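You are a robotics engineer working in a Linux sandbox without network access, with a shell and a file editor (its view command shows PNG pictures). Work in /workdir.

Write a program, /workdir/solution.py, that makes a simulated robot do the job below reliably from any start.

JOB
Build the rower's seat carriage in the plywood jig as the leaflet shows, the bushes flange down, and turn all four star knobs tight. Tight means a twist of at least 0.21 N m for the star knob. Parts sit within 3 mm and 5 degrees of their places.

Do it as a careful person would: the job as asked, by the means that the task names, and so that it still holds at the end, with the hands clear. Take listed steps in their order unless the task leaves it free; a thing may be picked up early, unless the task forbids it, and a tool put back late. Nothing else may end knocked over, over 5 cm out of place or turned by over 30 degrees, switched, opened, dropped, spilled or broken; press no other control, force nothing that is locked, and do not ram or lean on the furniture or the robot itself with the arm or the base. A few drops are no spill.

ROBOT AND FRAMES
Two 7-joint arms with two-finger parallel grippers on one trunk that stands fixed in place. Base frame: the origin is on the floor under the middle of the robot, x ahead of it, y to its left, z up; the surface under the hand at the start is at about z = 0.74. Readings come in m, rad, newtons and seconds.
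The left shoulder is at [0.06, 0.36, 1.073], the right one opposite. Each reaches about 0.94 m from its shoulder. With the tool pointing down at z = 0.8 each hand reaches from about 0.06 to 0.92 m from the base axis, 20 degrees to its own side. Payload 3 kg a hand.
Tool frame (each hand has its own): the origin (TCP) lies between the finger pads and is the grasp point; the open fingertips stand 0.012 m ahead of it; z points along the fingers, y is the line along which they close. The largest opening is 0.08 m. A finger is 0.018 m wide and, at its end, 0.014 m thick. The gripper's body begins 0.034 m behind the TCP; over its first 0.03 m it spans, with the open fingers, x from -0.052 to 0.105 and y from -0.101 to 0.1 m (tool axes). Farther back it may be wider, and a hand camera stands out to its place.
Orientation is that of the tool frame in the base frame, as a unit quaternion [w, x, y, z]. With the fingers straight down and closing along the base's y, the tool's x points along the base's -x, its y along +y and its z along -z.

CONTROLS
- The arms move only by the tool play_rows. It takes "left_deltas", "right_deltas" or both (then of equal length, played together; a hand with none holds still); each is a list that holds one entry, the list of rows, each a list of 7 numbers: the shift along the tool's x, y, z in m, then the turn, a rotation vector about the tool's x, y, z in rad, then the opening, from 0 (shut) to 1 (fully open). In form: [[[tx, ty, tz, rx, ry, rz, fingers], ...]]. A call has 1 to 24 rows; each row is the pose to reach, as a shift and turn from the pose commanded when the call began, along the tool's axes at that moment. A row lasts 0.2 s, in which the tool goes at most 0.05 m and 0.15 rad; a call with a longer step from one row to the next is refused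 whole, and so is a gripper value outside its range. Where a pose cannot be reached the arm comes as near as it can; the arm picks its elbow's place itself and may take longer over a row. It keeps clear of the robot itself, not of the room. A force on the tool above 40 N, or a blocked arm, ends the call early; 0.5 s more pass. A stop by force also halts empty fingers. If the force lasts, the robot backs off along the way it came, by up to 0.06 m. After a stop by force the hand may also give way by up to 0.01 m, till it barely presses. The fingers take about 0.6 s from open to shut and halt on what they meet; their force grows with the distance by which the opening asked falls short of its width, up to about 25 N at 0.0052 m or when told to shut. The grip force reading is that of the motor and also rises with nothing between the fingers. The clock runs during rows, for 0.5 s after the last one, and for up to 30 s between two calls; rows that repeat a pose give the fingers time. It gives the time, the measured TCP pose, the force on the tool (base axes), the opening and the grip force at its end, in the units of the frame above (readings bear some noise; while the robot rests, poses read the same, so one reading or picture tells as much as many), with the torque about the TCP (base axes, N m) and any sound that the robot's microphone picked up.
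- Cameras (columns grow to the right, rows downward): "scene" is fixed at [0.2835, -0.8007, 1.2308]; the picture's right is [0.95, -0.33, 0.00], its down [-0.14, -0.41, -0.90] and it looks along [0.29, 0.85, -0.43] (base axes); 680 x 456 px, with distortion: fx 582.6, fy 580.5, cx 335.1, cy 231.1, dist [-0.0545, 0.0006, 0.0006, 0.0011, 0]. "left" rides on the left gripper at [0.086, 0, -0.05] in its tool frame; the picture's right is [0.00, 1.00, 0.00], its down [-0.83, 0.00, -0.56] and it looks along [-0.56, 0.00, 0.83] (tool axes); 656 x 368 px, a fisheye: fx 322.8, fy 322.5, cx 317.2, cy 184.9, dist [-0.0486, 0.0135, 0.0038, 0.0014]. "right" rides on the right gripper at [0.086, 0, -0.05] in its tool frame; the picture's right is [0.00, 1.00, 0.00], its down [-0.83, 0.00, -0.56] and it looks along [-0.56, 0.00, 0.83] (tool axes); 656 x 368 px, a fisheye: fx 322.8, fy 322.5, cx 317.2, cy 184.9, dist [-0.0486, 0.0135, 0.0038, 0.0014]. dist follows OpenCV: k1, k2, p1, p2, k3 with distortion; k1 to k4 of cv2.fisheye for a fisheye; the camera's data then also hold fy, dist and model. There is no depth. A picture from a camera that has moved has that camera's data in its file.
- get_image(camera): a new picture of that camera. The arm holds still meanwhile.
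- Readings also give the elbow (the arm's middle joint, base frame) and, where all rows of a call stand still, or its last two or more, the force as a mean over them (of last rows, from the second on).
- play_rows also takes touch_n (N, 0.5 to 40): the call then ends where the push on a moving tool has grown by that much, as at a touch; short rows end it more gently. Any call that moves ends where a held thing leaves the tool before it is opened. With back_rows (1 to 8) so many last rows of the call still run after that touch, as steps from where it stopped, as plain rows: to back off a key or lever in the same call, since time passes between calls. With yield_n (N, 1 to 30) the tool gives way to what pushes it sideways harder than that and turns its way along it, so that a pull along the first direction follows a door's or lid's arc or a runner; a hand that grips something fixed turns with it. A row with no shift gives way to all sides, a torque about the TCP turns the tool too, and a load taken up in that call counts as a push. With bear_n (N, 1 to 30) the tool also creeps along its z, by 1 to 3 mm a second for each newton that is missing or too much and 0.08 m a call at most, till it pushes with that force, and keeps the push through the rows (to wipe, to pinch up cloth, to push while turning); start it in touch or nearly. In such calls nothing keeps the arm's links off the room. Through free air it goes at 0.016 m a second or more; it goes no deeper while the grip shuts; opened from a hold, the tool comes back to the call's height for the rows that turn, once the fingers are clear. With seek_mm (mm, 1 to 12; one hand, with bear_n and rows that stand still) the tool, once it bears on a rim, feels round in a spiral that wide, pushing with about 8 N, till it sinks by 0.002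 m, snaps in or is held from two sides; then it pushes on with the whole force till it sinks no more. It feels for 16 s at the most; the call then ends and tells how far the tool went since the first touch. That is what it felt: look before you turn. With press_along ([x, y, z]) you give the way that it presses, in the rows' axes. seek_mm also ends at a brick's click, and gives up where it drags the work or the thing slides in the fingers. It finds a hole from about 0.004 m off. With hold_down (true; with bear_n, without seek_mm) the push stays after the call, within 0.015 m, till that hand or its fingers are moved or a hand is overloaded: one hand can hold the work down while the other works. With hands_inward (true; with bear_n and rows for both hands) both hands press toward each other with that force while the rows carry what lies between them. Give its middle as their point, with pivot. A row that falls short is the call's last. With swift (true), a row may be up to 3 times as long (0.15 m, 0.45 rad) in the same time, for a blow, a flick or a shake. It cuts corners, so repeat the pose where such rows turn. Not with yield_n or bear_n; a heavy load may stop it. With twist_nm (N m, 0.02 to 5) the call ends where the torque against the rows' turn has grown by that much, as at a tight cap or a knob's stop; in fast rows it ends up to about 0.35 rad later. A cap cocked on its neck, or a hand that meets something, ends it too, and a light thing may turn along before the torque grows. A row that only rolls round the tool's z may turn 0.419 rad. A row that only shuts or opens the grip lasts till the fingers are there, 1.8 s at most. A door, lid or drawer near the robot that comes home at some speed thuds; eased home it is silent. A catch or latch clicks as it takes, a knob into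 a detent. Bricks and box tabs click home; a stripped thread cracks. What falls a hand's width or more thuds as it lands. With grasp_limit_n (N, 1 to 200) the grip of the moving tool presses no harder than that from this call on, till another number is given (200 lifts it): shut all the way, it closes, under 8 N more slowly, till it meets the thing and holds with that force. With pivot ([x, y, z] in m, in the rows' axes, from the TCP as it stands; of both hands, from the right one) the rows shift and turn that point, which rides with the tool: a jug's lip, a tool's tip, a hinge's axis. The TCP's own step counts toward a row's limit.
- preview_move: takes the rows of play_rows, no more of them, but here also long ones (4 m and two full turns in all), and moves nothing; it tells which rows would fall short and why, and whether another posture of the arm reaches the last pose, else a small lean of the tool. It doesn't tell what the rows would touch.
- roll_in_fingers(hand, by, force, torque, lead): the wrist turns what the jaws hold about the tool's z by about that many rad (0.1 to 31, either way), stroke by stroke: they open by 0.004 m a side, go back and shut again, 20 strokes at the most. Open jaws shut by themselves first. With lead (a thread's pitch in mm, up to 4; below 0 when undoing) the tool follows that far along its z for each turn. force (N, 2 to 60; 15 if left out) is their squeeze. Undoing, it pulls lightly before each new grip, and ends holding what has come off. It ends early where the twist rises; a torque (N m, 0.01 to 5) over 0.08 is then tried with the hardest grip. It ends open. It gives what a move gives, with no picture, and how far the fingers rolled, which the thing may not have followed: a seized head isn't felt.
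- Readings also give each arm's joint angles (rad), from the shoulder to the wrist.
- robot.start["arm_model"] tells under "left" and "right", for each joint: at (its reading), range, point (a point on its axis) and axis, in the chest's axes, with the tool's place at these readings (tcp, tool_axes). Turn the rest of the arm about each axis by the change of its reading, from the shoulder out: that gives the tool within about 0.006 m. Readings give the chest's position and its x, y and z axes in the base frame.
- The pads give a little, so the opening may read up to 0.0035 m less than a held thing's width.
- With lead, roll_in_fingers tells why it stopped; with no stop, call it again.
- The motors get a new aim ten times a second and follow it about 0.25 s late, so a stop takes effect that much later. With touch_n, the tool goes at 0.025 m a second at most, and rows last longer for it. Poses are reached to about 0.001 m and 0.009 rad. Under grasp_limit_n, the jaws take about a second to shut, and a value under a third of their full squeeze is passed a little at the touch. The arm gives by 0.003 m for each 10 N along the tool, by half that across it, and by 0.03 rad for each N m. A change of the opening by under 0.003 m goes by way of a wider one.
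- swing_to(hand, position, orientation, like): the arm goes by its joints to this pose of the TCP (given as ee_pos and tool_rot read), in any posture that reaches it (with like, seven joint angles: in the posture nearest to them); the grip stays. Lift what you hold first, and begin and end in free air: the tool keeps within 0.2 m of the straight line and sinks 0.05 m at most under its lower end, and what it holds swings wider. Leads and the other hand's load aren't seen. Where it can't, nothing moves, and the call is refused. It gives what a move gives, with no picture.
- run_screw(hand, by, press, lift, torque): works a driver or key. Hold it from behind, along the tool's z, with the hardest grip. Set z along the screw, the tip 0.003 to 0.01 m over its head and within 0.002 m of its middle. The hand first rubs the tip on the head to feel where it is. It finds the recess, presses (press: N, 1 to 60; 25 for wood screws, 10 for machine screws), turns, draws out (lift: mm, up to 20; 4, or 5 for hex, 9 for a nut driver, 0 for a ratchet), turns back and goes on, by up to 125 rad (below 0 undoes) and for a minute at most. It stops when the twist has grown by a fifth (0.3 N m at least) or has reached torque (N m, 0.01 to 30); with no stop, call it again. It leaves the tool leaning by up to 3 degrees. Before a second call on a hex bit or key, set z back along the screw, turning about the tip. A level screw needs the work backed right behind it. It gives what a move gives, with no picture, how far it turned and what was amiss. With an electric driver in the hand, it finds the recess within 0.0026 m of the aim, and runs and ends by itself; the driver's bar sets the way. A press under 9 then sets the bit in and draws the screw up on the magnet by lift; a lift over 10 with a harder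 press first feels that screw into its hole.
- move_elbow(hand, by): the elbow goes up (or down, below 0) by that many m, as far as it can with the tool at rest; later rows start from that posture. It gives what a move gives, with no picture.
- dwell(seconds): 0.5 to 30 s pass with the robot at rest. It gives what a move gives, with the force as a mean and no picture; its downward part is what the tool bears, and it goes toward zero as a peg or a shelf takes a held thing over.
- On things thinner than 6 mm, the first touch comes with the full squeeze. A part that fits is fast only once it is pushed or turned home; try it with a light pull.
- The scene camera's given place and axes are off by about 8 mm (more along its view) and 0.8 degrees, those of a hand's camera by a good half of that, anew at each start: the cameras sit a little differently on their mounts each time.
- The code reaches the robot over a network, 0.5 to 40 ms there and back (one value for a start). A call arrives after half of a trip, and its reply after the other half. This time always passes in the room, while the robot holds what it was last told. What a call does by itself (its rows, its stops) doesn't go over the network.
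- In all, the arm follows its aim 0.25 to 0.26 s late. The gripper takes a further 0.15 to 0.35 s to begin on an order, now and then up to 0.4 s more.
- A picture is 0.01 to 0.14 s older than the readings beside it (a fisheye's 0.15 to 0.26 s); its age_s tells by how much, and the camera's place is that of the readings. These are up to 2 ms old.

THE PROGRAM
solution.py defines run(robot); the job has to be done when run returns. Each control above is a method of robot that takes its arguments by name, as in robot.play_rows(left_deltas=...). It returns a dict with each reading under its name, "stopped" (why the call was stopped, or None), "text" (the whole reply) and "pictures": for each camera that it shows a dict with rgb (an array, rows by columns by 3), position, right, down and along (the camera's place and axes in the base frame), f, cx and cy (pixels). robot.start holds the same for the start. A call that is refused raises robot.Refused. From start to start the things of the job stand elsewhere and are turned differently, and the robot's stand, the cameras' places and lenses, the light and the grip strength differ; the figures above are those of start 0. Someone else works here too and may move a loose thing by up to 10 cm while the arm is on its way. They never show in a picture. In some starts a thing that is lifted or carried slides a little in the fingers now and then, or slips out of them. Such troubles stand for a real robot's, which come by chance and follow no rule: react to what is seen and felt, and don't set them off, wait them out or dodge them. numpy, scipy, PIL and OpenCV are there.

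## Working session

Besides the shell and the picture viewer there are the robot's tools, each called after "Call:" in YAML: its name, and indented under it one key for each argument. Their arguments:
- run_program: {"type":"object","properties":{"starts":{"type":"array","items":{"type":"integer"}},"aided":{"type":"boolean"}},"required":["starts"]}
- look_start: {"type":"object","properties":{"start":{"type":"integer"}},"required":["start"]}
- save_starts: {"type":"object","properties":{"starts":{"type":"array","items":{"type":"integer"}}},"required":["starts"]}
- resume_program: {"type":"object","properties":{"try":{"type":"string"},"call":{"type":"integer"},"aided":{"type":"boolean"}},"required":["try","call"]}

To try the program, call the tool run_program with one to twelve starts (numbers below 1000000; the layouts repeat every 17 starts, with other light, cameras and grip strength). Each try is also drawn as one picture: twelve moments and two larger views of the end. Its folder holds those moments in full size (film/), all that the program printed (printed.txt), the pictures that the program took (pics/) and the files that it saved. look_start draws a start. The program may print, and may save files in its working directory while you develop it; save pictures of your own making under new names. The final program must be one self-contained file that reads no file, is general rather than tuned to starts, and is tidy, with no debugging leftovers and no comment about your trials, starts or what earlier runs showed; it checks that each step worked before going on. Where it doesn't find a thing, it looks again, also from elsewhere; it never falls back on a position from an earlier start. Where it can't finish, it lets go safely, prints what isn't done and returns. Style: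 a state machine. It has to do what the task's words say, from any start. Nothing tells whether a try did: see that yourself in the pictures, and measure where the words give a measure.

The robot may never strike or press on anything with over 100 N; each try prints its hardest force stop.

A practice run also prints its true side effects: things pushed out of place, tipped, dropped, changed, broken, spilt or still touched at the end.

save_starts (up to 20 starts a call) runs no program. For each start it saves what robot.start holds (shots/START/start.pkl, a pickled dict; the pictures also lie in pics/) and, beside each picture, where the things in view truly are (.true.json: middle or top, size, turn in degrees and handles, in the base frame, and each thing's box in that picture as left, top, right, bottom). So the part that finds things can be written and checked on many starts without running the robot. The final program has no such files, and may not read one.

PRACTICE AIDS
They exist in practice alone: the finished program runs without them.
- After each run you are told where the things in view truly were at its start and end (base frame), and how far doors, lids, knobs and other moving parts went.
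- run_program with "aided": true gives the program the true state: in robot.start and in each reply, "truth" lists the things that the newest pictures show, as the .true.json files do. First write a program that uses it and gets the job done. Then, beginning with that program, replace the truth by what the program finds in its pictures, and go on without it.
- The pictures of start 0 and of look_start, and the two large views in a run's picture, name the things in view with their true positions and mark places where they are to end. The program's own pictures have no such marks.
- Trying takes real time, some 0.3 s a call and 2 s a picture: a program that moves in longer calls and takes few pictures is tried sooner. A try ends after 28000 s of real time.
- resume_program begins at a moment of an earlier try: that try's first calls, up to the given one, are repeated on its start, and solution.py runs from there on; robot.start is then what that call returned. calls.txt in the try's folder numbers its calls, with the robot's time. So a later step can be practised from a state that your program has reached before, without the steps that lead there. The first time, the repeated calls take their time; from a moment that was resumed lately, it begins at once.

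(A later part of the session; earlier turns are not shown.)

View /workdir/pics/scenes1.png

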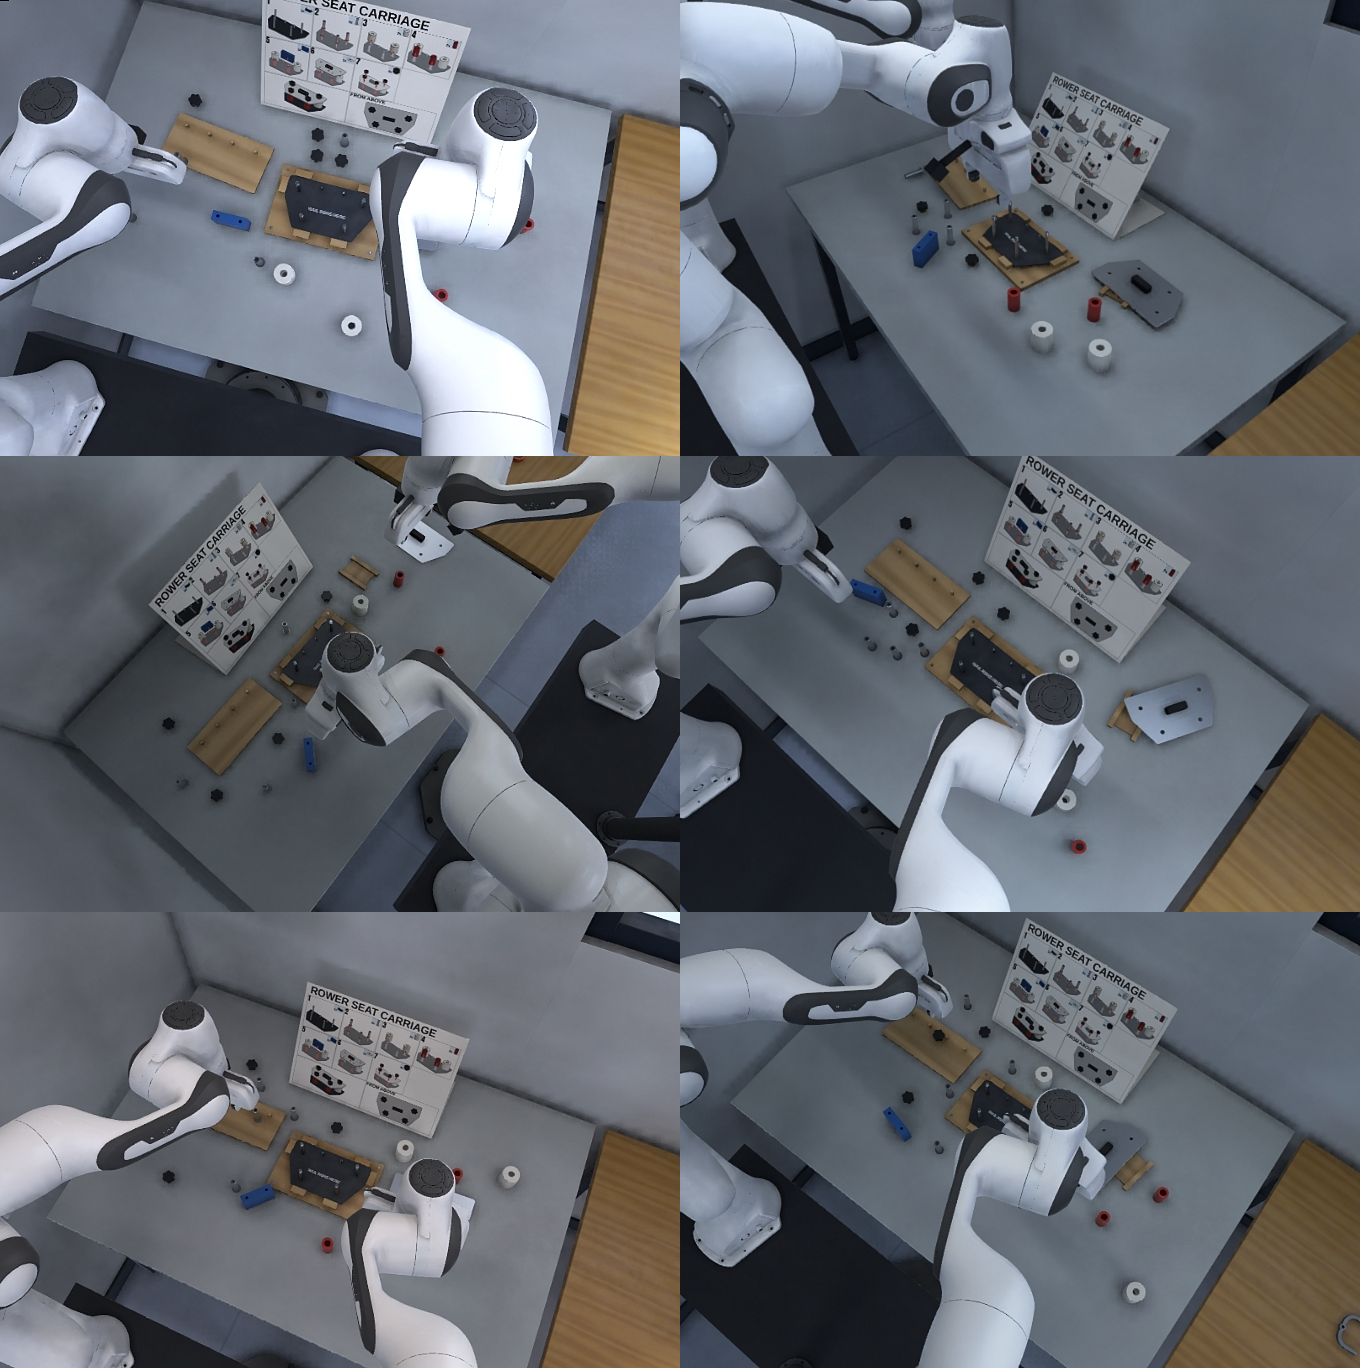

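View /workdir/pics/scenes2.png

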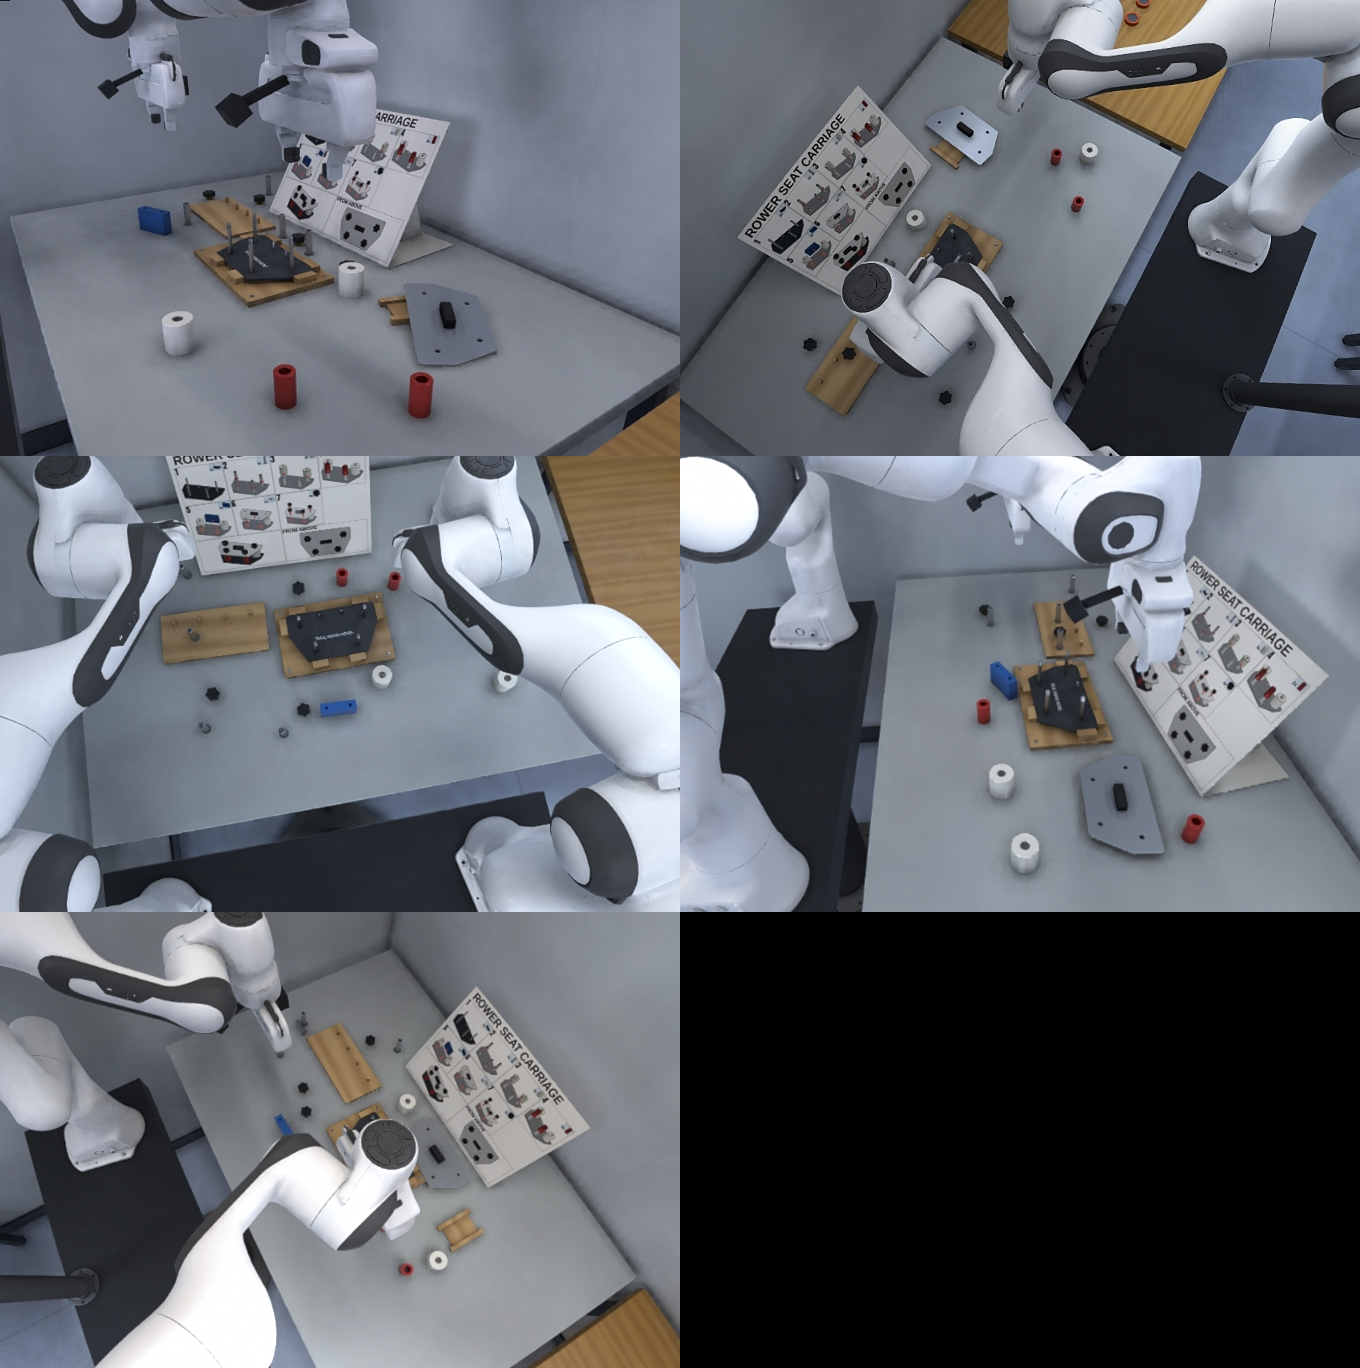

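```bash
mkdir -p /workdir/dev; cd /workdir; cat > dev/base0.py <<'E'
import numpy as np, pickle, time, cv2
from scipy.spatial.transform import Rotation as Rot
DOWN=np.diag([-1.,1,-1])
def quat_R(q): return Rot.from_quat([q[1],q[2],q[3],q[0]]).as_matrix()
def Rz(a): return Rot.from_rotvec([0,0,a]).as_matrix()
def Ry(a): return Rot.from_rotvec([0,a,0]).as_matrix()
def Rx(a): return Rot.from_rotvec([a,0,0]).as_matrix()
class B:
    def __init__(s,robot):
        s.r=robot; s.last=robot.start; s.op={'left':1.,'right':1.}; s.n=0; s.log=[]
        for h in s.op: s.op[h]=min(1,robot.start[h+'_opening']/0.08)
    def pose(s,h): return np.array(s.last[h+'_ee_pos']),quat_R(s.last[h+'_tool_rot'])
    def rows(s,h,rows,**k):
        t=time.time()
        s.last=s.r.play_rows(**{h+'_deltas':[[list(map(float,r)) for r in rows]]},**k)
        if s.last['stopped']: print('STOP',s.last['stopped'])
        return s.last
    def go(s,h,p,R=None,op=None,step=0.045,**k):
        if op is not None: s.op[h]=op
        for it in range(3):
            p0,R0=s.pose(h)
            if R is None: R=R0
            d=R0.T@(np.array(p)-p0); w=Rot.from_matrix(R0.T@R).as_rotvec()
            n=max(1,int(np.ceil(max(np.linalg.norm(d)/step,np.linalg.norm(w)/0.14))))
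            m=min(n,24)
            s.rows(h,[[*(d*(i+1)/n),*(w*(i+1)/n),s.op[h]] for i in range(m)],**k)
            if m==n: break
        p0,R0=s.pose(h)
        print('go',h,np.round(p,4),'err mm',np.round((p0-p)*1000,1),'rot mrad',np.round(Rot.from_matrix(R.T@R0).as_rotvec()*1000,1),'t',s.last['clock'],list(s.last.get('pictures',{})))
    def pic(s,h,name):
        r=s.r.get_image(camera=h)
        d=dict(r['pictures'][h]); d['name']=name
        if h!='scene': d['tool']=s.pose(h)
        d['truth']=r.get('truth'); d['cam']=h
        s.log.append(d); return r
    def save(s,f='log.pkl'): pickle.dump(s.log,open(f,'wb'))
E
cat dev/base0.py > solution.py; cat >> solution.py <<'E'
def run(robot):
    b=B(robot)
    print([a for a in dir(robot) if not a.startswith('_')])
    print(robot.start.get('truth'))
    b.go('right',[0.5,-0.3,1.05],DOWN)
    print(b.last['text']); print(b.last.keys())
    b.go('left',[0.70,0.06,1.02],DOWN)
    r=b.pic('left','a'); print(r['text'], r.keys()); print(r.get('truth'))
    b.go('left',[0.72,0.06,1.0],Ry(-0.35)@DOWN); b.pic('left','leaf')
    b.go('left',[0.80,0.12,0.99],Ry(-0.2)@DOWN); b.pic('left','leaf2')
    b.go('left',[0.80,-0.03,0.99],Ry(-0.2)@DOWN); b.pic('left','leaf3')
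    b.go('left',[0.66,0.05,0.92],DOWN); b.pic('left','jig')
    b.go('left',[0.66,0.05,0.88],DOWN); b.pic('left','jig')
    b.go('left',[0.70,0.05,0.92],Ry(0.55)@DOWN); b.pic('left','jig')
    b.go('left',[0.66,0.05,0.90],Rz(-1.2)@DOWN); b.pic('left','jig')
    b.go('left',[0.66,0.05,0.90],Rz(1.2)@DOWN); b.pic('left','jig')
    b.go('left',[0.66,0.05,0.90],DOWN)
    b.go('left',[0.622,0.321,0.90],DOWN); b.pic('left','bush')
    b.go('left',[0.622,0.321,0.82],DOWN); b.pic('left','bush')
    b.go('left',[0.506,0.336,0.84],DOWN)
    b.go('left',[0.506,0.336,0.80],DOWN); b.pic('left','knob')
    b.go('left',[0.457,0.194,0.86],DOWN); b.pic('left','block')
    b.go('right',[0.542,-0.161,0.86],DOWN); b.pic('right','cover')
    b.go('right',[0.625,-0.282,0.83],DOWN); b.pic('right','small')
    b.go('right',[0.697,-0.369,0.83],DOWN); b.pic('right','large')
    b.save()
E
```

```text
(no output)
```

Call:
run_program:
  starts: [0]
  aided: true

```text
start 0: the program ran to its end; ended at 31 s after 35 calls; force stops 0; side effects: none; picture: runs/002_start0/film.png
truly, at the start (base frame, m): flanged bush middle [0.817, 0.137, 0.766], turned -84.0 degrees; large roller middle [0.721, -0.137, 0.764], turned -103.0 degrees; flanged bush middle [0.823, 0.236, 0.766], turned -45.0 degrees; large roller middle [0.697, -0.369, 0.764], turned -116.0 degrees; flanged bush middle [0.622, 0.321, 0.766], turned -81.0 degrees; small roller middle [0.507, -0.319, 0.764], turned 84.0 degrees; flanged bush middle [0.454, 0.038, 0.766], turned -142.0 degrees; small roller middle [0.625, -0.282, 0.764], turned 167.0 degrees; seat block middle [0.457, 0.194, 0.766], turned 17.0 degrees; cover plate middle [0.542, -0.161, 0.751], turned -8.0 degrees; star knob middle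 [0.672, 0.222, 0.76], turned 9.0 degrees; star knob middle [0.886, 0.384, 0.751], turned -174.0 degrees; star knob middle [0.672, 0.539, 0.751], turned 143.0 degrees; star knob middle [0.506, 0.336, 0.751], turned -163.0 degrees; peg board middle [0.72, 0.345, 0.752], turned -90.0 degrees; plate rest middle [0.745, -0.23, 0.746], turned -90.0 degrees
truly, at the end (base frame, m): flanged bush middle [0.817, 0.137, 0.766], turned -84.0 degrees; large roller middle [0.721, -0.137, 0.764], turned -103.0 degrees; flanged bush middle [0.823, 0.236, 0.766], turned -45.0 degrees; large roller middle [0.697, -0.369, 0.764], turned -116.0 degrees; flanged bush middle [0.622, 0.321, 0.766], turned -81.0 degrees; small roller middle [0.507, -0.319, 0.764], turned 84.0 degrees; flanged bush middle [0.454, 0.038, 0.766], turned -142.0 degrees; small roller middle [0.625, -0.282, 0.764], turned 167.0 degrees; seat block middle [0.457, 0.194, 0.766], turned 17.0 degrees; cover plate middle [0.542, -0.161, 0.751], turned -8.0 degrees; star knob middle [0.672, 0.222, 0.76], turned 9.0 degrees; star knob middle [0.886, 0.384, 0.751], turned -174.0 degrees; star knob middle [0.672, 0.539, 0.751], turned 143.0 degrees; star knob middle [0.506, 0.336, 0.751], turned -163.0 degrees; plate rest middle [0.745, -0.23, 0.746], turned -90.0 degrees; axle plate middle [0.657, 0.05, 0.789], turned -90.0 degrees
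': 17.0, 'tilt': 0, 'foot_top_z': [0.74, 0.791]}, {'name': 'cover plate', 'centre': [0.542, -0.161, 0.751], 'size': [0.21, 0.12, 0.022], 'yaw': -8.0, 'tilt': 0, 'foot_top_z': [0.74, 0.762]}, {'name': 'star knob', 'centre': [0.672, 0.222, 0.76], 'size': [0.032, 0.029, 0.022], 'yaw': 9.0, 'tilt': 0, 'foot_top_z': [0.749, 0.771]}, {'name': 'star knob', 'centre': [0.886, 0.384, 0.751], 'size': [0.032, 0.029, 0.022], 'yaw': -174.0, 'tilt': 0, 'foot_top_z': [0.74, 0.762]}, {'name': 'star knob', 'centre': [0.672, 0.539, 0.751], 'size': [0.032, 0.029, 0.022], 'yaw': 143.0, 'tilt': 0, 'foot_top_z': [0.74, 0.762]}, {'name': 'star knob', 'centre': [0.506, 0.336, 0.751], 'size': [0.032, 0.029, 0.022], 'yaw': -163.0, 'tilt': 0, 'foot_top_z': [0.74, 0.762]}, {'name': 'axle plate', 'centre': [0.657, 0.05, 0.789], 'size': [0.21, 0.12, 0.074], 'yaw': -90.0, 'tilt': 0, 'foot_top_z': [0.752, 0.825]}, {'name': 'leaflet', 'centre': [0.956, 0.045, 0.873], 'size': [0.42, 0.193, 0.265], 'yaw': -90.0, 'tilt': 0, 'foot_top_z': [0.74, 1.005]}]
go left [0.72 0.06 1.  ] err mm [ 2.  -0.7  1.3] rot mrad [ 3.9  0.3 -0.7] t 4.5 []
go left [0.8  0.12 0.99] err mm [ 0.4  0.6 -0.9] rot mrad [ 0.4 -0.3  4. ] t 5.8 []
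go left [ 0.8  -0.03  0.99] err mm [-1.1  1.4  0.7] rot mrad [-0.2 -2.3 -2. ] t 7.8 []
go left [0.66 0.05 0.92] err mm [125.9 -71.1  63. ] rot mrad [   2.  -174.3   -4. ] t 9.0 []
go left [0.66 0.05 0.88] err mm [124.5 -70.3 101. ] rot mrad [  -2.  -166.1   -4. ] t 9.8 []
go left [0.7  0.05 0.92] err mm [ 24.8 -20.6  18.9] rot mrad [   3.3 -242.7    3. ] t 11.3 []
go left [0.66 0.05 0.9 ] err mm [-0.1 -2.   1.6] rot mrad [-6.1  1.7  3.8] t 13.9 []
go left [0.66 0.05 0.9 ] err mm [-0.3  1.4 -1.2] rot mrad [-1.1  1.6 -9.8] t 18.0 []
go left [0.66 0.05 0.9 ] err mm [-0.2 -0.3  0.2] rot mrad [-4. -2.  8.] t 20.4 []
go left [0.622 0.321 0.9  ] err mm [-1.9  0.2 -1.1] rot mrad [ 6.  6. -2.] t 22.4 []
go left [0.622 0.321 0.82 ] err mm [0.3 1.2 0.2] rot mrad [-6. -4. -2.] t 23.3 []
go left [0.506 0.336 0.84 ] err mm [ 0.6 -1.6  1.2] rot mrad [ 2. -4. -2.] t 24.5 []
go left [0.506 0.336 0.8  ] err mm [-1.2 -1.3  0.3] rot mrad [ 2.  2. -2.] t 25.3 []
go left [0.457 0.194 0.86 ] err mm [ 0.9  0.9 -0.9] rot mrad [-2.  0. -2.] t 26.6 []
go right [ 0.542 -0.161  0.86 ] err mm [0.9 0.2 1.8] rot mrad [2. 2. 0.] t 28.4 []
go right [ 0.625 -0.282  0.83 ] err mm [ 0.  -0.6 -1.3] rot mrad [-2.  2. -4.] t 29.8 []
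go right [ 0.697 -0.369  0.83 ] err mm [-0.3 -2.3 -1. ] rot mrad [0. 0. 4.] t 31.1 []
```

```bash
cd /workdir; ls runs/002_start0 runs/002_start0/pics | head -60; cut -c1-400 runs/002_start0/printed.txt | head -50; cat runs/002_start0/calls.txt | cut -c1-250 | head -40
```

```text
runs/002_start0:
calls.txt
film
film.png
log.pkl
pics
printed.txt
solution.py

runs/002_start0/pics:
000_left.json
000_left.png
000_right.json
000_right.png
000_scene.json
000_scene.png
003_left.json
003_left.png
005_left.json
005_left.png
008_left.json
008_left.png
010_left.json
010_left.png
012_left.json
012_left.png
014_left.json
014_left.png
017_left.json
017_left.png
019_left.json
019_left.png
022_left.json
022_left.png
025_left.json
025_left.png
028_left.json
028_left.png
031_left.json
031_left.png
033_left.json
033_left.png
036_right.json
036_right.png
038_right.json
038_right.png
040_right.json
040_right.png
['Refused', 'start']
[{'name': 'flanged bush', 'centre': [0.817, 0.137, 0.766], 'size': [0.022, 0.022, 0.052], 'yaw': -84.0, 'tilt': 0, 'foot_top_z': [0.74, 0.792]}, {'name': 'large roller', 'centre': [0.721, -0.137, 0.764], 'size': [0.044, 0.044, 0.049], 'yaw': -103.0, 'tilt': 0, 'foot_top_z': [0.74, 0.789]}, {'name': 'flanged bush', 'centre': [0.823, 0.236, 0.766], 'size': [0.022, 0.022, 0.052], 'yaw': -45.0, 'tilt'
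go right [ 0.5  -0.3   1.05] err mm [-1.5 -0.1  0.1] rot mrad [-2. -2. -2.] t 1.4 []
clock: 1.4
left_ee_pos: [0.5913, 0.3515, 1.035]
left_tool_rot: [0.0, 0.0, 1.0, 0.0]
left_ft_force: [-0.8, 0.0, 0.1]
left_ft_torque: [-0.01, 0.0, 0.06]
left_opening: 0.0798
left_gripper_force: 0.0
left_joint angles: [0.017, -0.009, -0.002, 2.178, 0.0, 0.974, 0.017]
left_elbow: [0.1396, 0.357, 1.3873]
right_ee_pos: [0.4985, -0.3001, 1.0501]
right_tool_rot: [0.001, -0.001, 1.0, 0.001]
right_ft_force: [0.4, -0.1, -0.1]
right_ft_torque: [-0.03, 0.02, -0.02]
right_opening: 0.08
right_gripper_force: 0.0
right_joint angles: [0.169, -0.291, -0.033, 2.445, -0.009, 0.986, 0.14]
right_elbow: [0.049, -0.3628, 1.4]
right joints allow a turn about the tool's z of: [2.094, -4.538]
chest position: [-0.0, 0.0004, 1.0729]
chest axes: [[1.0, 0.0, 0.0], [0.0, 1.0, -0.0002], [0.0, 0.0002, 1.0]]
dict_keys(['stopped', 'text', 'clock', 'left_ee_pos', 'left_tool_rot', 'left_ft_force', 'left_ft_torque', 'left_opening', 'left_gripper_force', 'left_joint angles', 'left_elbow', 'right_ee_pos', 'right_tool_rot', 'right_ft_force', 'right_ft_torque', 'right_opening', 'right_gripper_force', 'right_joint angles', 'right_elbow', "right joints allow a turn about the tool's z of", 'chest position', 'che
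go left [0.7  0.06 1.02] err mm [-3.   0.3 -1.4] rot mrad [-4.  2. -2.] t 3.3 []
taken dict_keys(['stopped', 'text', 'taken', 'truth', 'pictures'])
[{'name': 'flanged bush', 'centre': [0.817, 0.137, 0.766], 'size': [0.022, 0.022, 0.052], 'yaw': -84.0, 'tilt': 0, 'foot_top_z': [0.74, 0.792]}, {'name': 'large roller', 'centre': [0.721, -0.137, 0.764], 'size': [0.044, 0.044, 0.049], 'yaw': -103.0, 'tilt': 0, 'foot_top_z': [0.74, 0.789]}, {'name': 'flanged bush', 'centre': [0.823, 0.236, 0.766], 'size': [0.022, 0.022, 0.052], 'yaw': -45.0, 'tilt'
go left [0.72 0.06 1.  ] err mm [ 2.  -0.7  1.3] rot mrad [ 3.9  0.3 -0.7] t 4.5 []
go left [0.8  0.12 0.99] err mm [ 0.4  0.6 -0.9] rot mrad [ 0.4 -0.3  4. ] t 5.8 []
go left [ 0.8  -0.03  0.99] err mm [-1.1  1.4  0.7] rot mrad [-0.2 -2.3 -2. ] t 7.8 []
go left [0.66 0.05 0.92] err mm [125.9 -71.1  63. ] rot mrad [   2.  -174.3   -4. ] t 9.0 []
go left [0.66 0.05 0.88] err mm [124.5 -70.3 101. ] rot mrad [  -2.  -166.1   -4. ] t 9.8 []
go left [0.7  0.05 0.92] err mm [ 24.8 -20.6  18.9] rot mrad [   3.3 -242.7    3. ] t 11.3 []
go left [0.66 0.05 0.9 ] err mm [-0.1 -2.   1.6] rot mrad [-6.1  1.7  3.8] t 13.9 []
go left [0.66 0.05 0.9 ] err mm [-0.3  1.4 -1.2] rot mrad [-1.1  1.6 -9.8] t 18.0 []
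go left [0.66 0.05 0.9 ] err mm [-0.2 -0.3  0.2] rot mrad [-4. -2.  8.] t 20.4 []
go left [0.622 0.321 0.9  ] err mm [-1.9  0.2 -1.1] rot mrad [ 6.  6. -2.] t 22.4 []
go left [0.622 0.321 0.82 ] err mm [0.3 1.2 0.2] rot mrad [-6. -4. -2.] t 23.3 []
go left [0.506 0.336 0.84 ] err mm [ 0.6 -1.6  1.2] rot mrad [ 2. -4. -2.] t 24.5 []
go left [0.506 0.336 0.8  ] err mm [-1.2 -1.3  0.3] rot mrad [ 2.  2. -2.] t 25.3 []
go left [0.457 0.194 0.86 ] err mm [ 0.9  0.9 -0.9] rot mrad [-2.  0. -2.] t 26.6 []
go right [ 0.542 -0.161  0.86 ] err mm [0.9 0.2 1.8] rot mrad [2. 2. 0.] t 28.4 []
go right [ 0.625 -0.282  0.83 ] err mm [ 0.  -0.6 -1.3] rot mrad [-2.  2. -4.] t 29.8 []
go right [ 0.697 -0.369  0.83 ] err mm [-0.3 -2.3 -1. ] rot mrad [0. 0. 4.] t 31.1 []
1 1.4 s play_rows
2 3.3 s play_rows
3 3.3 s get_image
4 4.5 s play_rows
5 4.5 s get_image
6 5.8 s play_rows
7 5.8 s get_image
8 7.8 s play_rows
9 7.8 s get_image
10 9.0 s play_rows
11 9.0 s get_image
12 9.8 s play_rows
13 9.8 s get_image
14 11.3 s play_rows
15 11.4 s get_image
16 13.9 s play_rows
17 13.9 s get_image
18 18.0 s play_rows
19 18.1 s get_image
20 20.4 s play_rows
21 22.4 s play_rows
22 22.4 s get_image
23 23.3 s play_rows
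24 23.4 s get_image
25 24.5 s play_rows
26 25.3 s play_rows
27 25.3 s get_image
28 26.6 s play_rows
29 26.7 s get_image
30 28.4 s play_rows
31 28.5 s get_image
32 29.8 s play_rows
33 29.8 s get_image
34 31.1 s play_rows
35 31.1 s get_image
```

```bash
cd /workdir; cat > dev/mont.py <<'E'
import cv2,numpy as np,sys
def mont(ims,out,cols=2,scale=1):
    ims=[cv2.imread(i) if isinstance(i,str) else i for i in ims]
    h=max(i.shape[0] for i in ims); w=max(i.shape[1] for i in ims)
    ims=[cv2.copyMakeBorder(i,0,h-i.shape[0],0,w-i.shape[1],cv2.BORDER_CONSTANT) for i in ims]
    while len(ims)%cols: ims.append(np.zeros_like(ims[0]))
    m=np.vstack([np.hstack(ims[i:i+cols]) for i in range(0,len(ims),cols)])
    if scale!=1: m=cv2.resize(m,None,fx=scale,fy=scale,interpolation=cv2.INTER_CUBIC if scale>1 else cv2.INTER_AREA)
    cv2.imwrite(out,m)
if __name__=='__main__':
    mont(sys.argv[4:],sys.argv[1],int(sys.argv[2]),float(sys.argv[3]))
E
P=runs/002_start0/pics; python3 -c "
import cv2
from dev.mont import mont
mont([cv2.rotate(cv2.imread('$P/'+f),cv2.ROTATE_180) for f in ['008_left.png','010_left.png']],'pics/a.png',1,2)
mont(['$P/'+f for f in ['017_left.png','019_left.png','022_left.png','025_left.png','028_left.png','031_left.png','033_left.png','036_right.png','038_right.png','040_right.png']],'pics/b.png',2,1)
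"
```

```text
(no output)
```

View /workdir/pics/a.png

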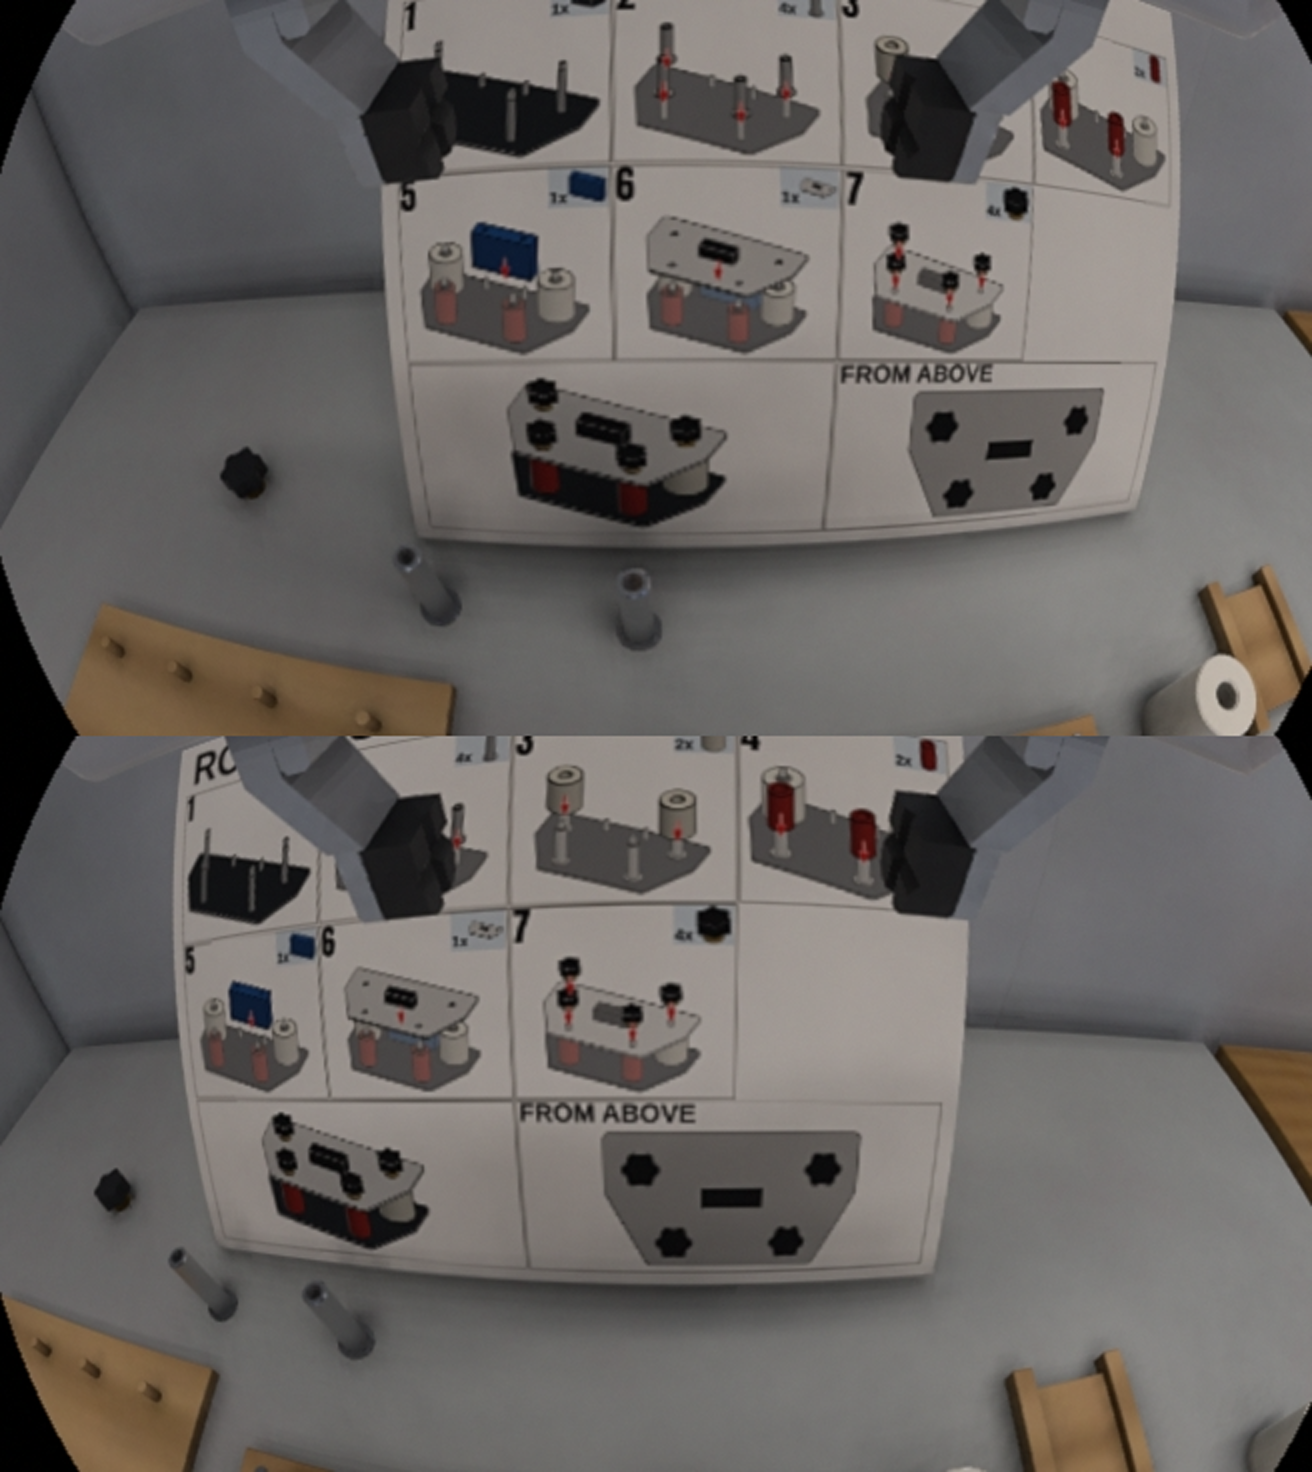

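View /workdir/pics/b.png

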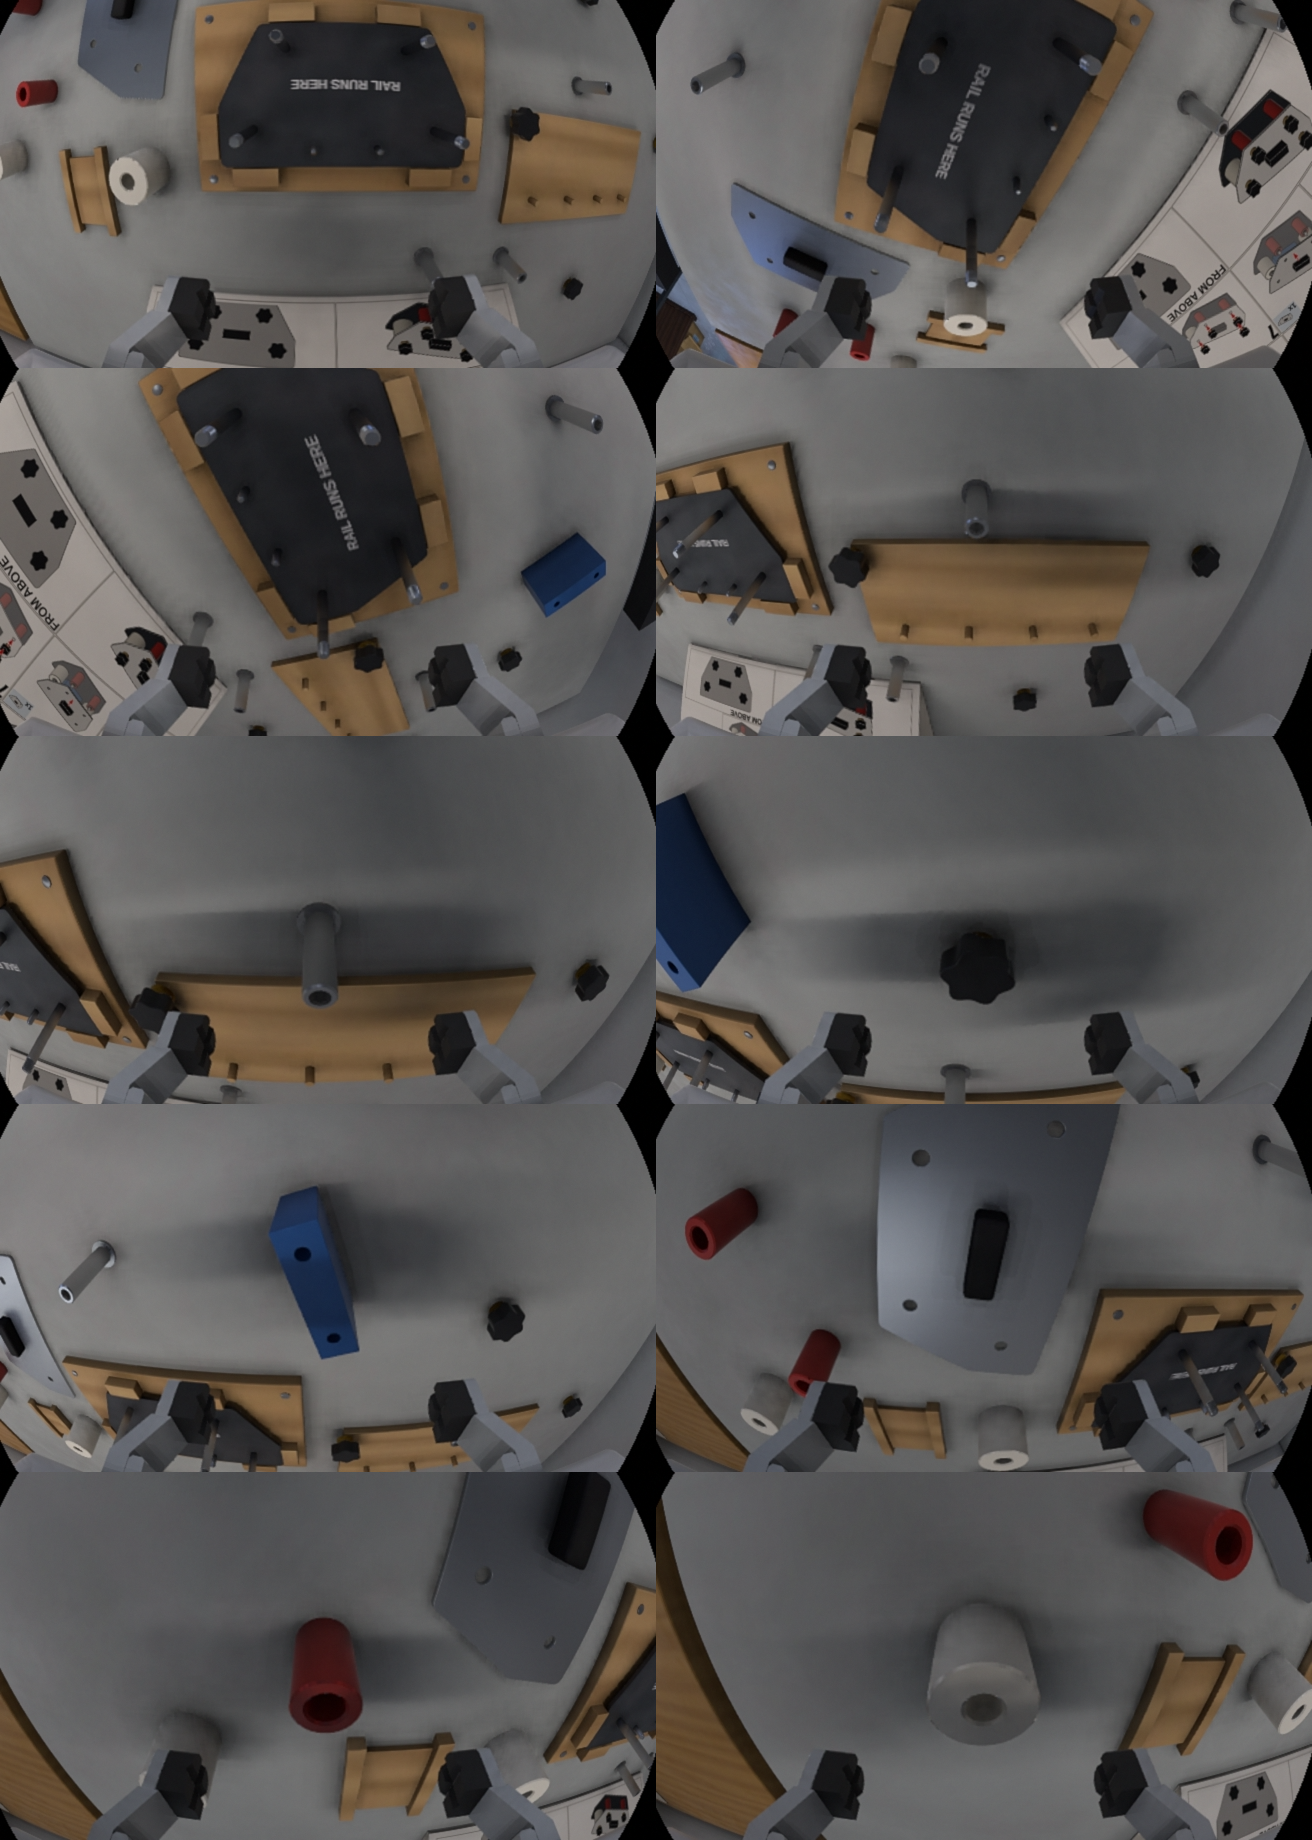

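```bash
cd /workdir; python3 - <<'E'
import pickle,numpy as np
from scipy.spatial.transform import Rotation as Rot
np.set_printoptions(precision=4,suppress=True)
L=pickle.load(open('runs/002_start0/log.pkl','rb'))
for d in L[::2]+L[-2:]:
    p,R=d['tool']; C=np.array([d['right'],d['down'],d['along']]).T
    print(d['cam'],d['name'],R.T@(d['position']-p),Rot.from_matrix(R.T@C).as_rotvec(),d['age_s'])
for s in range(0,17,3):
    st=pickle.load(open(f'shots/{s}/start.pkl','rb'))
    for h in['left','right']:
        d=st['pictures'][h]; q=st[h+'_tool_rot']; R=Rot.from_quat([*q[1:],q[0]]).as_matrix(); C=np.array([d['right'],d['down'],d['along']]).T
        print(s,h,R.T@(d['position']-st[h+'_ee_pos']),Rot.from_matrix(R.T@C).as_rotvec(),d['f'],d['fy'],d['cx'],d['cy'],d['dist'],d['rgb'].shape,d['model'])
E
cat dev/base0.py > solution.py; cat >> solution.py <<'E'
def look(b,h,T,yaw,pitch,dist,name,roll=0):
    # camera axis through T; pitch = tool pitch about its y
    R=Rz(yaw)@Ry(pitch)@Rx(roll)@DOWN
    cam=np.array([0.086,0,-0.05]); ax=np.array([-0.56,0,0.83])
    p=np.array(T)-R@(cam+ax*dist)
    b.go(h,p,R)
    if np.linalg.norm(b.pose(h)[0]-p)>0.01: print(b.last['text'])
    b.last=b.r.dwell(seconds=0.5)
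    b.pic(h,name)
def run(robot):
    b=B(robot)
    T=[0.657,0.05,0.77]
    b.go('right',[0.45,-0.45,1.05],DOWN)
    print(robot.preview_move(left_deltas=[[[-0.5,0,0.2,0,0,0,1]]]))
    print(robot.preview_move(left_deltas=[[[-0.1,0,0.1,0,0,0,1]]]))
    for h,sg in (('left',-1),('right',1)):
        for yaw,pitch,dist in [(0,0.55,0.26),(0,0.5,0.2),(0,0,0.22),(0,-0.25,0.26),(0.8,0.2,0.2),(1.6,0.2,0.22),(1.6,0.5,0.2),(0.5,0.5,0.2),(-0.8,0.2,0.2),(-1.6,0.2,0.22),(-1.6,0.5,0.2),(0,0.3,0.2)]:
            look(b,h,T,yaw,pitch,dist,'jig')
        b.go(h,[0.45,-sg*0.45,1.05],DOWN)
    b.save()
E
```

```text
left a [ 0.0852  0.0002 -0.0503] [-0.466  -0.4681  1.5192] 0.155
left leaf2 [ 0.0856  0.0003 -0.0498] [-0.4651 -0.4671  1.5195] 0.167
left jig [ 0.0855  0.0001 -0.0504] [-0.4677 -0.4664  1.5196] 0.179
left jig [ 0.0855 -0.0002 -0.0507] [-0.4671 -0.4674  1.5186] 0.171
left jig [ 0.086  -0.0005 -0.0507] [-0.4678 -0.4653  1.5209] 0.178
left bush [ 0.0854 -0.     -0.0507] [-0.4648 -0.4669  1.5189] 0.175
left block [ 0.0856 -0.0001 -0.0507] [-0.466  -0.4676  1.5183] 0.183
right small [ 0.0869 -0.0001 -0.0506] [-0.4664 -0.4681  1.5203] 0.197
right small [ 0.0869 -0.0001 -0.0506] [-0.4664 -0.4681  1.5203] 0.197
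right large [ 0.0868 -0.0002 -0.0505] [-0.4672 -0.467   1.52  ] 0.177
0 left [ 0.0852  0.     -0.0505] [-0.4668 -0.4663  1.5178] 322.8 322.5 317.2 184.9 [-0.0486  0.0135  0.0038  0.0014] (368, 656, 3) fisheye
0 right [ 0.0869 -0.0002 -0.0501] [-0.4667 -0.4666  1.5179] 322.8 322.5 317.2 184.9 [-0.0486  0.0135  0.0038  0.0014] (368, 656, 3) fisheye
3 left [ 0.0865  0.0009 -0.0505] [-0.4668 -0.4672  1.5189] 322.8 322.5 317.2 184.9 [-0.0486  0.0135  0.0038  0.0014] (368, 656, 3) fisheye
3 right [ 0.0856 -0.0006 -0.0503] [-0.4671 -0.4671  1.519 ] 322.8 322.5 317.2 184.9 [-0.0486  0.0135  0.0038  0.0014] (368, 656, 3) fisheye
6 left [ 0.0877  0.0006 -0.0493] [-0.4683 -0.4684  1.52  ] 322.8 322.5 317.2 184.9 [-0.0486  0.0135  0.0038  0.0014] (368, 656, 3) fisheye
6 right [ 0.0866 -0.0006 -0.0504] [-0.4683 -0.468   1.52  ] 322.8 322.5 317.2 184.9 [-0.0486  0.0135  0.0038  0.0014] (368, 656, 3) fisheye
9 left [ 0.0855 -0.0003 -0.0506] [-0.4705 -0.4676  1.5209] 322.8 322.5 317.2 184.9 [-0.0486  0.0135  0.0038  0.0014] (368, 656, 3) fisheye
9 right [ 0.0871  0.0001 -0.0505] [-0.4706 -0.4674  1.5208] 322.8 322.5 317.2 184.9 [-0.0486  0.0135  0.0038  0.0014] (368, 656, 3) fisheye
12 left [ 0.0865 -0.0004 -0.0502] [-0.4681 -0.467   1.5198] 322.8 322.5 317.2 184.9 [-0.0486  0.0135  0.0038  0.0014] (368, 656, 3) fisheye
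12 right [ 0.0857  0.0006 -0.0505] [-0.4685 -0.4667  1.5202] 322.8 322.5 317.2 184.9 [-0.0486  0.0135  0.0038  0.0014] (368, 656, 3) fisheye
15 left [ 0.0855 -0.0006 -0.0504] [-0.4694 -0.4659  1.5184] 322.8 322.5 317.2 184.9 [-0.0486  0.0135  0.0038  0.0014] (368, 656, 3) fisheye
15 right [ 0.0871 -0.0001 -0.0504] [-0.4691 -0.466   1.5184] 322.8 322.5 317.2 184.9 [-0.0486  0.0135  0.0038  0.0014] (368, 656, 3) fisheye
```

Call:
run_program:
  starts: [0]

```text
start 0: the program ran to its end; ended at 77 s after 77 calls; force stops 0; side effects: none; picture: runs/003_start0/film.png
truly, at the start (base frame, m): flanged bush middle [0.817, 0.137, 0.766], turned -84.0 degrees; large roller middle [0.721, -0.137, 0.764], turned -103.0 degrees; flanged bush middle [0.823, 0.236, 0.766], turned -45.0 degrees; large roller middle [0.697, -0.369, 0.764], turned -116.0 degrees; flanged bush middle [0.622, 0.321, 0.766], turned -81.0 degrees; small roller middle [0.507, -0.319, 0.764], turned 84.0 degrees; flanged bush middle [0.454, 0.038, 0.766], turned -142.0 degrees; small roller middle [0.625, -0.282, 0.764], turned 167.0 degrees; seat block middle [0.457, 0.194, 0.766], turned 17.0 degrees; cover plate middle [0.542, -0.161, 0.751], turned -8.0 degrees; star knob middle [0.672, 0.222, 0.76], turned 9.0 degrees; star knob middle [0.886, 0.384, 0.751], turned -174.0 degrees; star knob middle [0.672, 0.539, 0.751], turned 143.0 degrees; star knob middle [0.506, 0.336, 0.751], turned -163.0 degrees; peg board middle [0.72, 0.345, 0.752], turned -90.0 degrees; plate rest middle [0.745, -0.23, 0.746], turned -90.0 degrees
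truly, at the end (base frame, m): flanged bush middle [0.817, 0.137, 0.766], turned -84.0 degrees; large roller middle [0.721, -0.137, 0.764], turned -103.0 degrees; flanged bush middle [0.823, 0.236, 0.766], turned -45.0 degrees; large roller middle [0.697, -0.369, 0.764], turned -116.0 degrees; flanged bush middle [0.622, 0.321, 0.766], turned -81.0 degrees; small roller middle [0.507, -0.319, 0.764], turned 84.0 degrees; flanged bush middle [0.454, 0.038, 0.766], turned -142.0 degrees; small roller middle [0.625, -0.282, 0.764], turned 167.0 degrees; seat block middle [0.457, 0.194, 0.766], turned 17.0 degrees; cover plate middle [0.542, -0.161, 0.751], turned -8.0 degrees; star knob middle [0.672, 0.222, 0.76], turned 9.0 degrees; star knob middle [0.886, 0.384, 0.751], turned -174.0 degrees; star knob middle [0.672, 0.539, 0.751], turned 143.0 degrees; star knob middle [0.506, 0.336, 0.751], turned -163.0 degrees; axle plate middle [0.657, 0.05, 0.789], turned -90.0 degrees; plate rest middle [0.745, -0.23, 0.746], turned -90.0 degrees
w a turn about the tool's z of: [2.967, -2.793]
chest position: [-0.0, 0.0002, 1.0729]
chest axes: [[1.0, 0.0, 0.0], [0.0, 1.0, 0.0], [0.0, 0.0, 1.0]]
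go right [0.6553 0.0517 0.8889] err mm [-1.8 30.5 -5.1] rot mrad [  807.    138.9 -2234.3] t 63.1 []
clock: 63.1
left_ee_pos: [0.4479, 0.4506, 1.0484]
left_tool_rot: [0.001, 0.0, 1.0, 0.001]
left_ft_force: [0.8, 0.2, -0.3]
left_ft_torque: [-0.02, -0.04, -0.01]
left_opening: 0.0798
left_gripper_force: 0.0
left_joint angles: [-0.117, -0.435, -0.108, 2.578, -0.056, 0.995, -0.185]
left_elbow: [-0.0008, 0.3631, 1.3935]
right_ee_pos: [0.6535, 0.0822, 0.8838]
right_tool_rot: [0.172, 0.686, -0.686, 0.173]
right_ft_force: [0.1, 0.5, 0.4]
right_ft_torque: [0.0, 0.03, -0.02]
right_opening: 0.08
right_gripper_force: 0.0
right_joint angles: [0.759, 1.276, -0.051, 0.487, -0.316, 1.714, -0.827]
right_elbow: [0.296, -0.1401, 1.0857]
right hand out of reach, approached as far as the arm can: row 1 (row 1: the arm is stretched; short by 0.001 m and 0.105 rad)
right joints allow a turn about the tool's z of: [2.967, -2.793]
chest position: [-0.0, 0.0002, 1.0729]
chest axes: [[1.0, 0.0, 0.0], [0.0, 1.0, 0.0], [0.0, 0.0, 1.0]]
go right [0.6573 0.0601 0.9073] err mm [-0.5  0.2  0.8] rot mrad [ 1.6 -5.9 -2. ] t 70.2 []
go right [0.656  0.0172 0.8843] err mm [-1.  -0.4  1. ] rot mrad [-1.9  1.7 -3.4] t 72.6 []
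go right [0.6664 0.05   0.8885] err mm [-11.7 -33.1  -3. ] rot mrad [-616.9  148.  1447.5] t 75.2 []
clock: 75.2
left_ee_pos: [0.4478, 0.4507, 1.0483]
left_tool_rot: [0.001, 0.0, 1.0, 0.001]
left_ft_force: [-0.3, -0.5, -0.1]
left_ft_torque: [-0.01, 0.01, 0.02]
left_opening: 0.0798
left_gripper_force: 0.2
left_joint angles: [-0.117, -0.435, -0.108, 2.578, -0.056, 0.995, -0.185]
left_elbow: [-0.0008, 0.3631, 1.3935]
right_ee_pos: [0.6547, 0.0169, 0.8855]
right_tool_rot: [-0.171, 0.685, 0.686, 0.177]
right_ft_force: [-0.8, 0.0, 0.4]
right_ft_torque: [0.01, 0.02, 0.0]
right_opening: 0.08
right_gripper_force: 0.0
right_joint angles: [-0.567, 1.723, 1.593, 1.686, -1.497, 1.162, -3.641]
right_elbow: [0.3693, -0.4594, 1.027]
right hand out of reach, approached as far as the arm can: row 1 (row 1: joint 2, 7 at its end (1 is at the shoulder); short by 0.003 m and 0.105 rad)
right joints allow a turn about the tool's z of: [5.76, 0.0]
chest position: [-0.0, 0.0002, 1.0729]
chest axes: [[1.0, 0.0, 0.0], [0.0, 1.0, 0.0], [0.0, 0.0, 1.0]]
go right [ 0.45 -0.45  1.05] err mm [ 202.1  463.3 -163.3] rot mrad [-387.   380.3 1527.9] t 77.1 []
```

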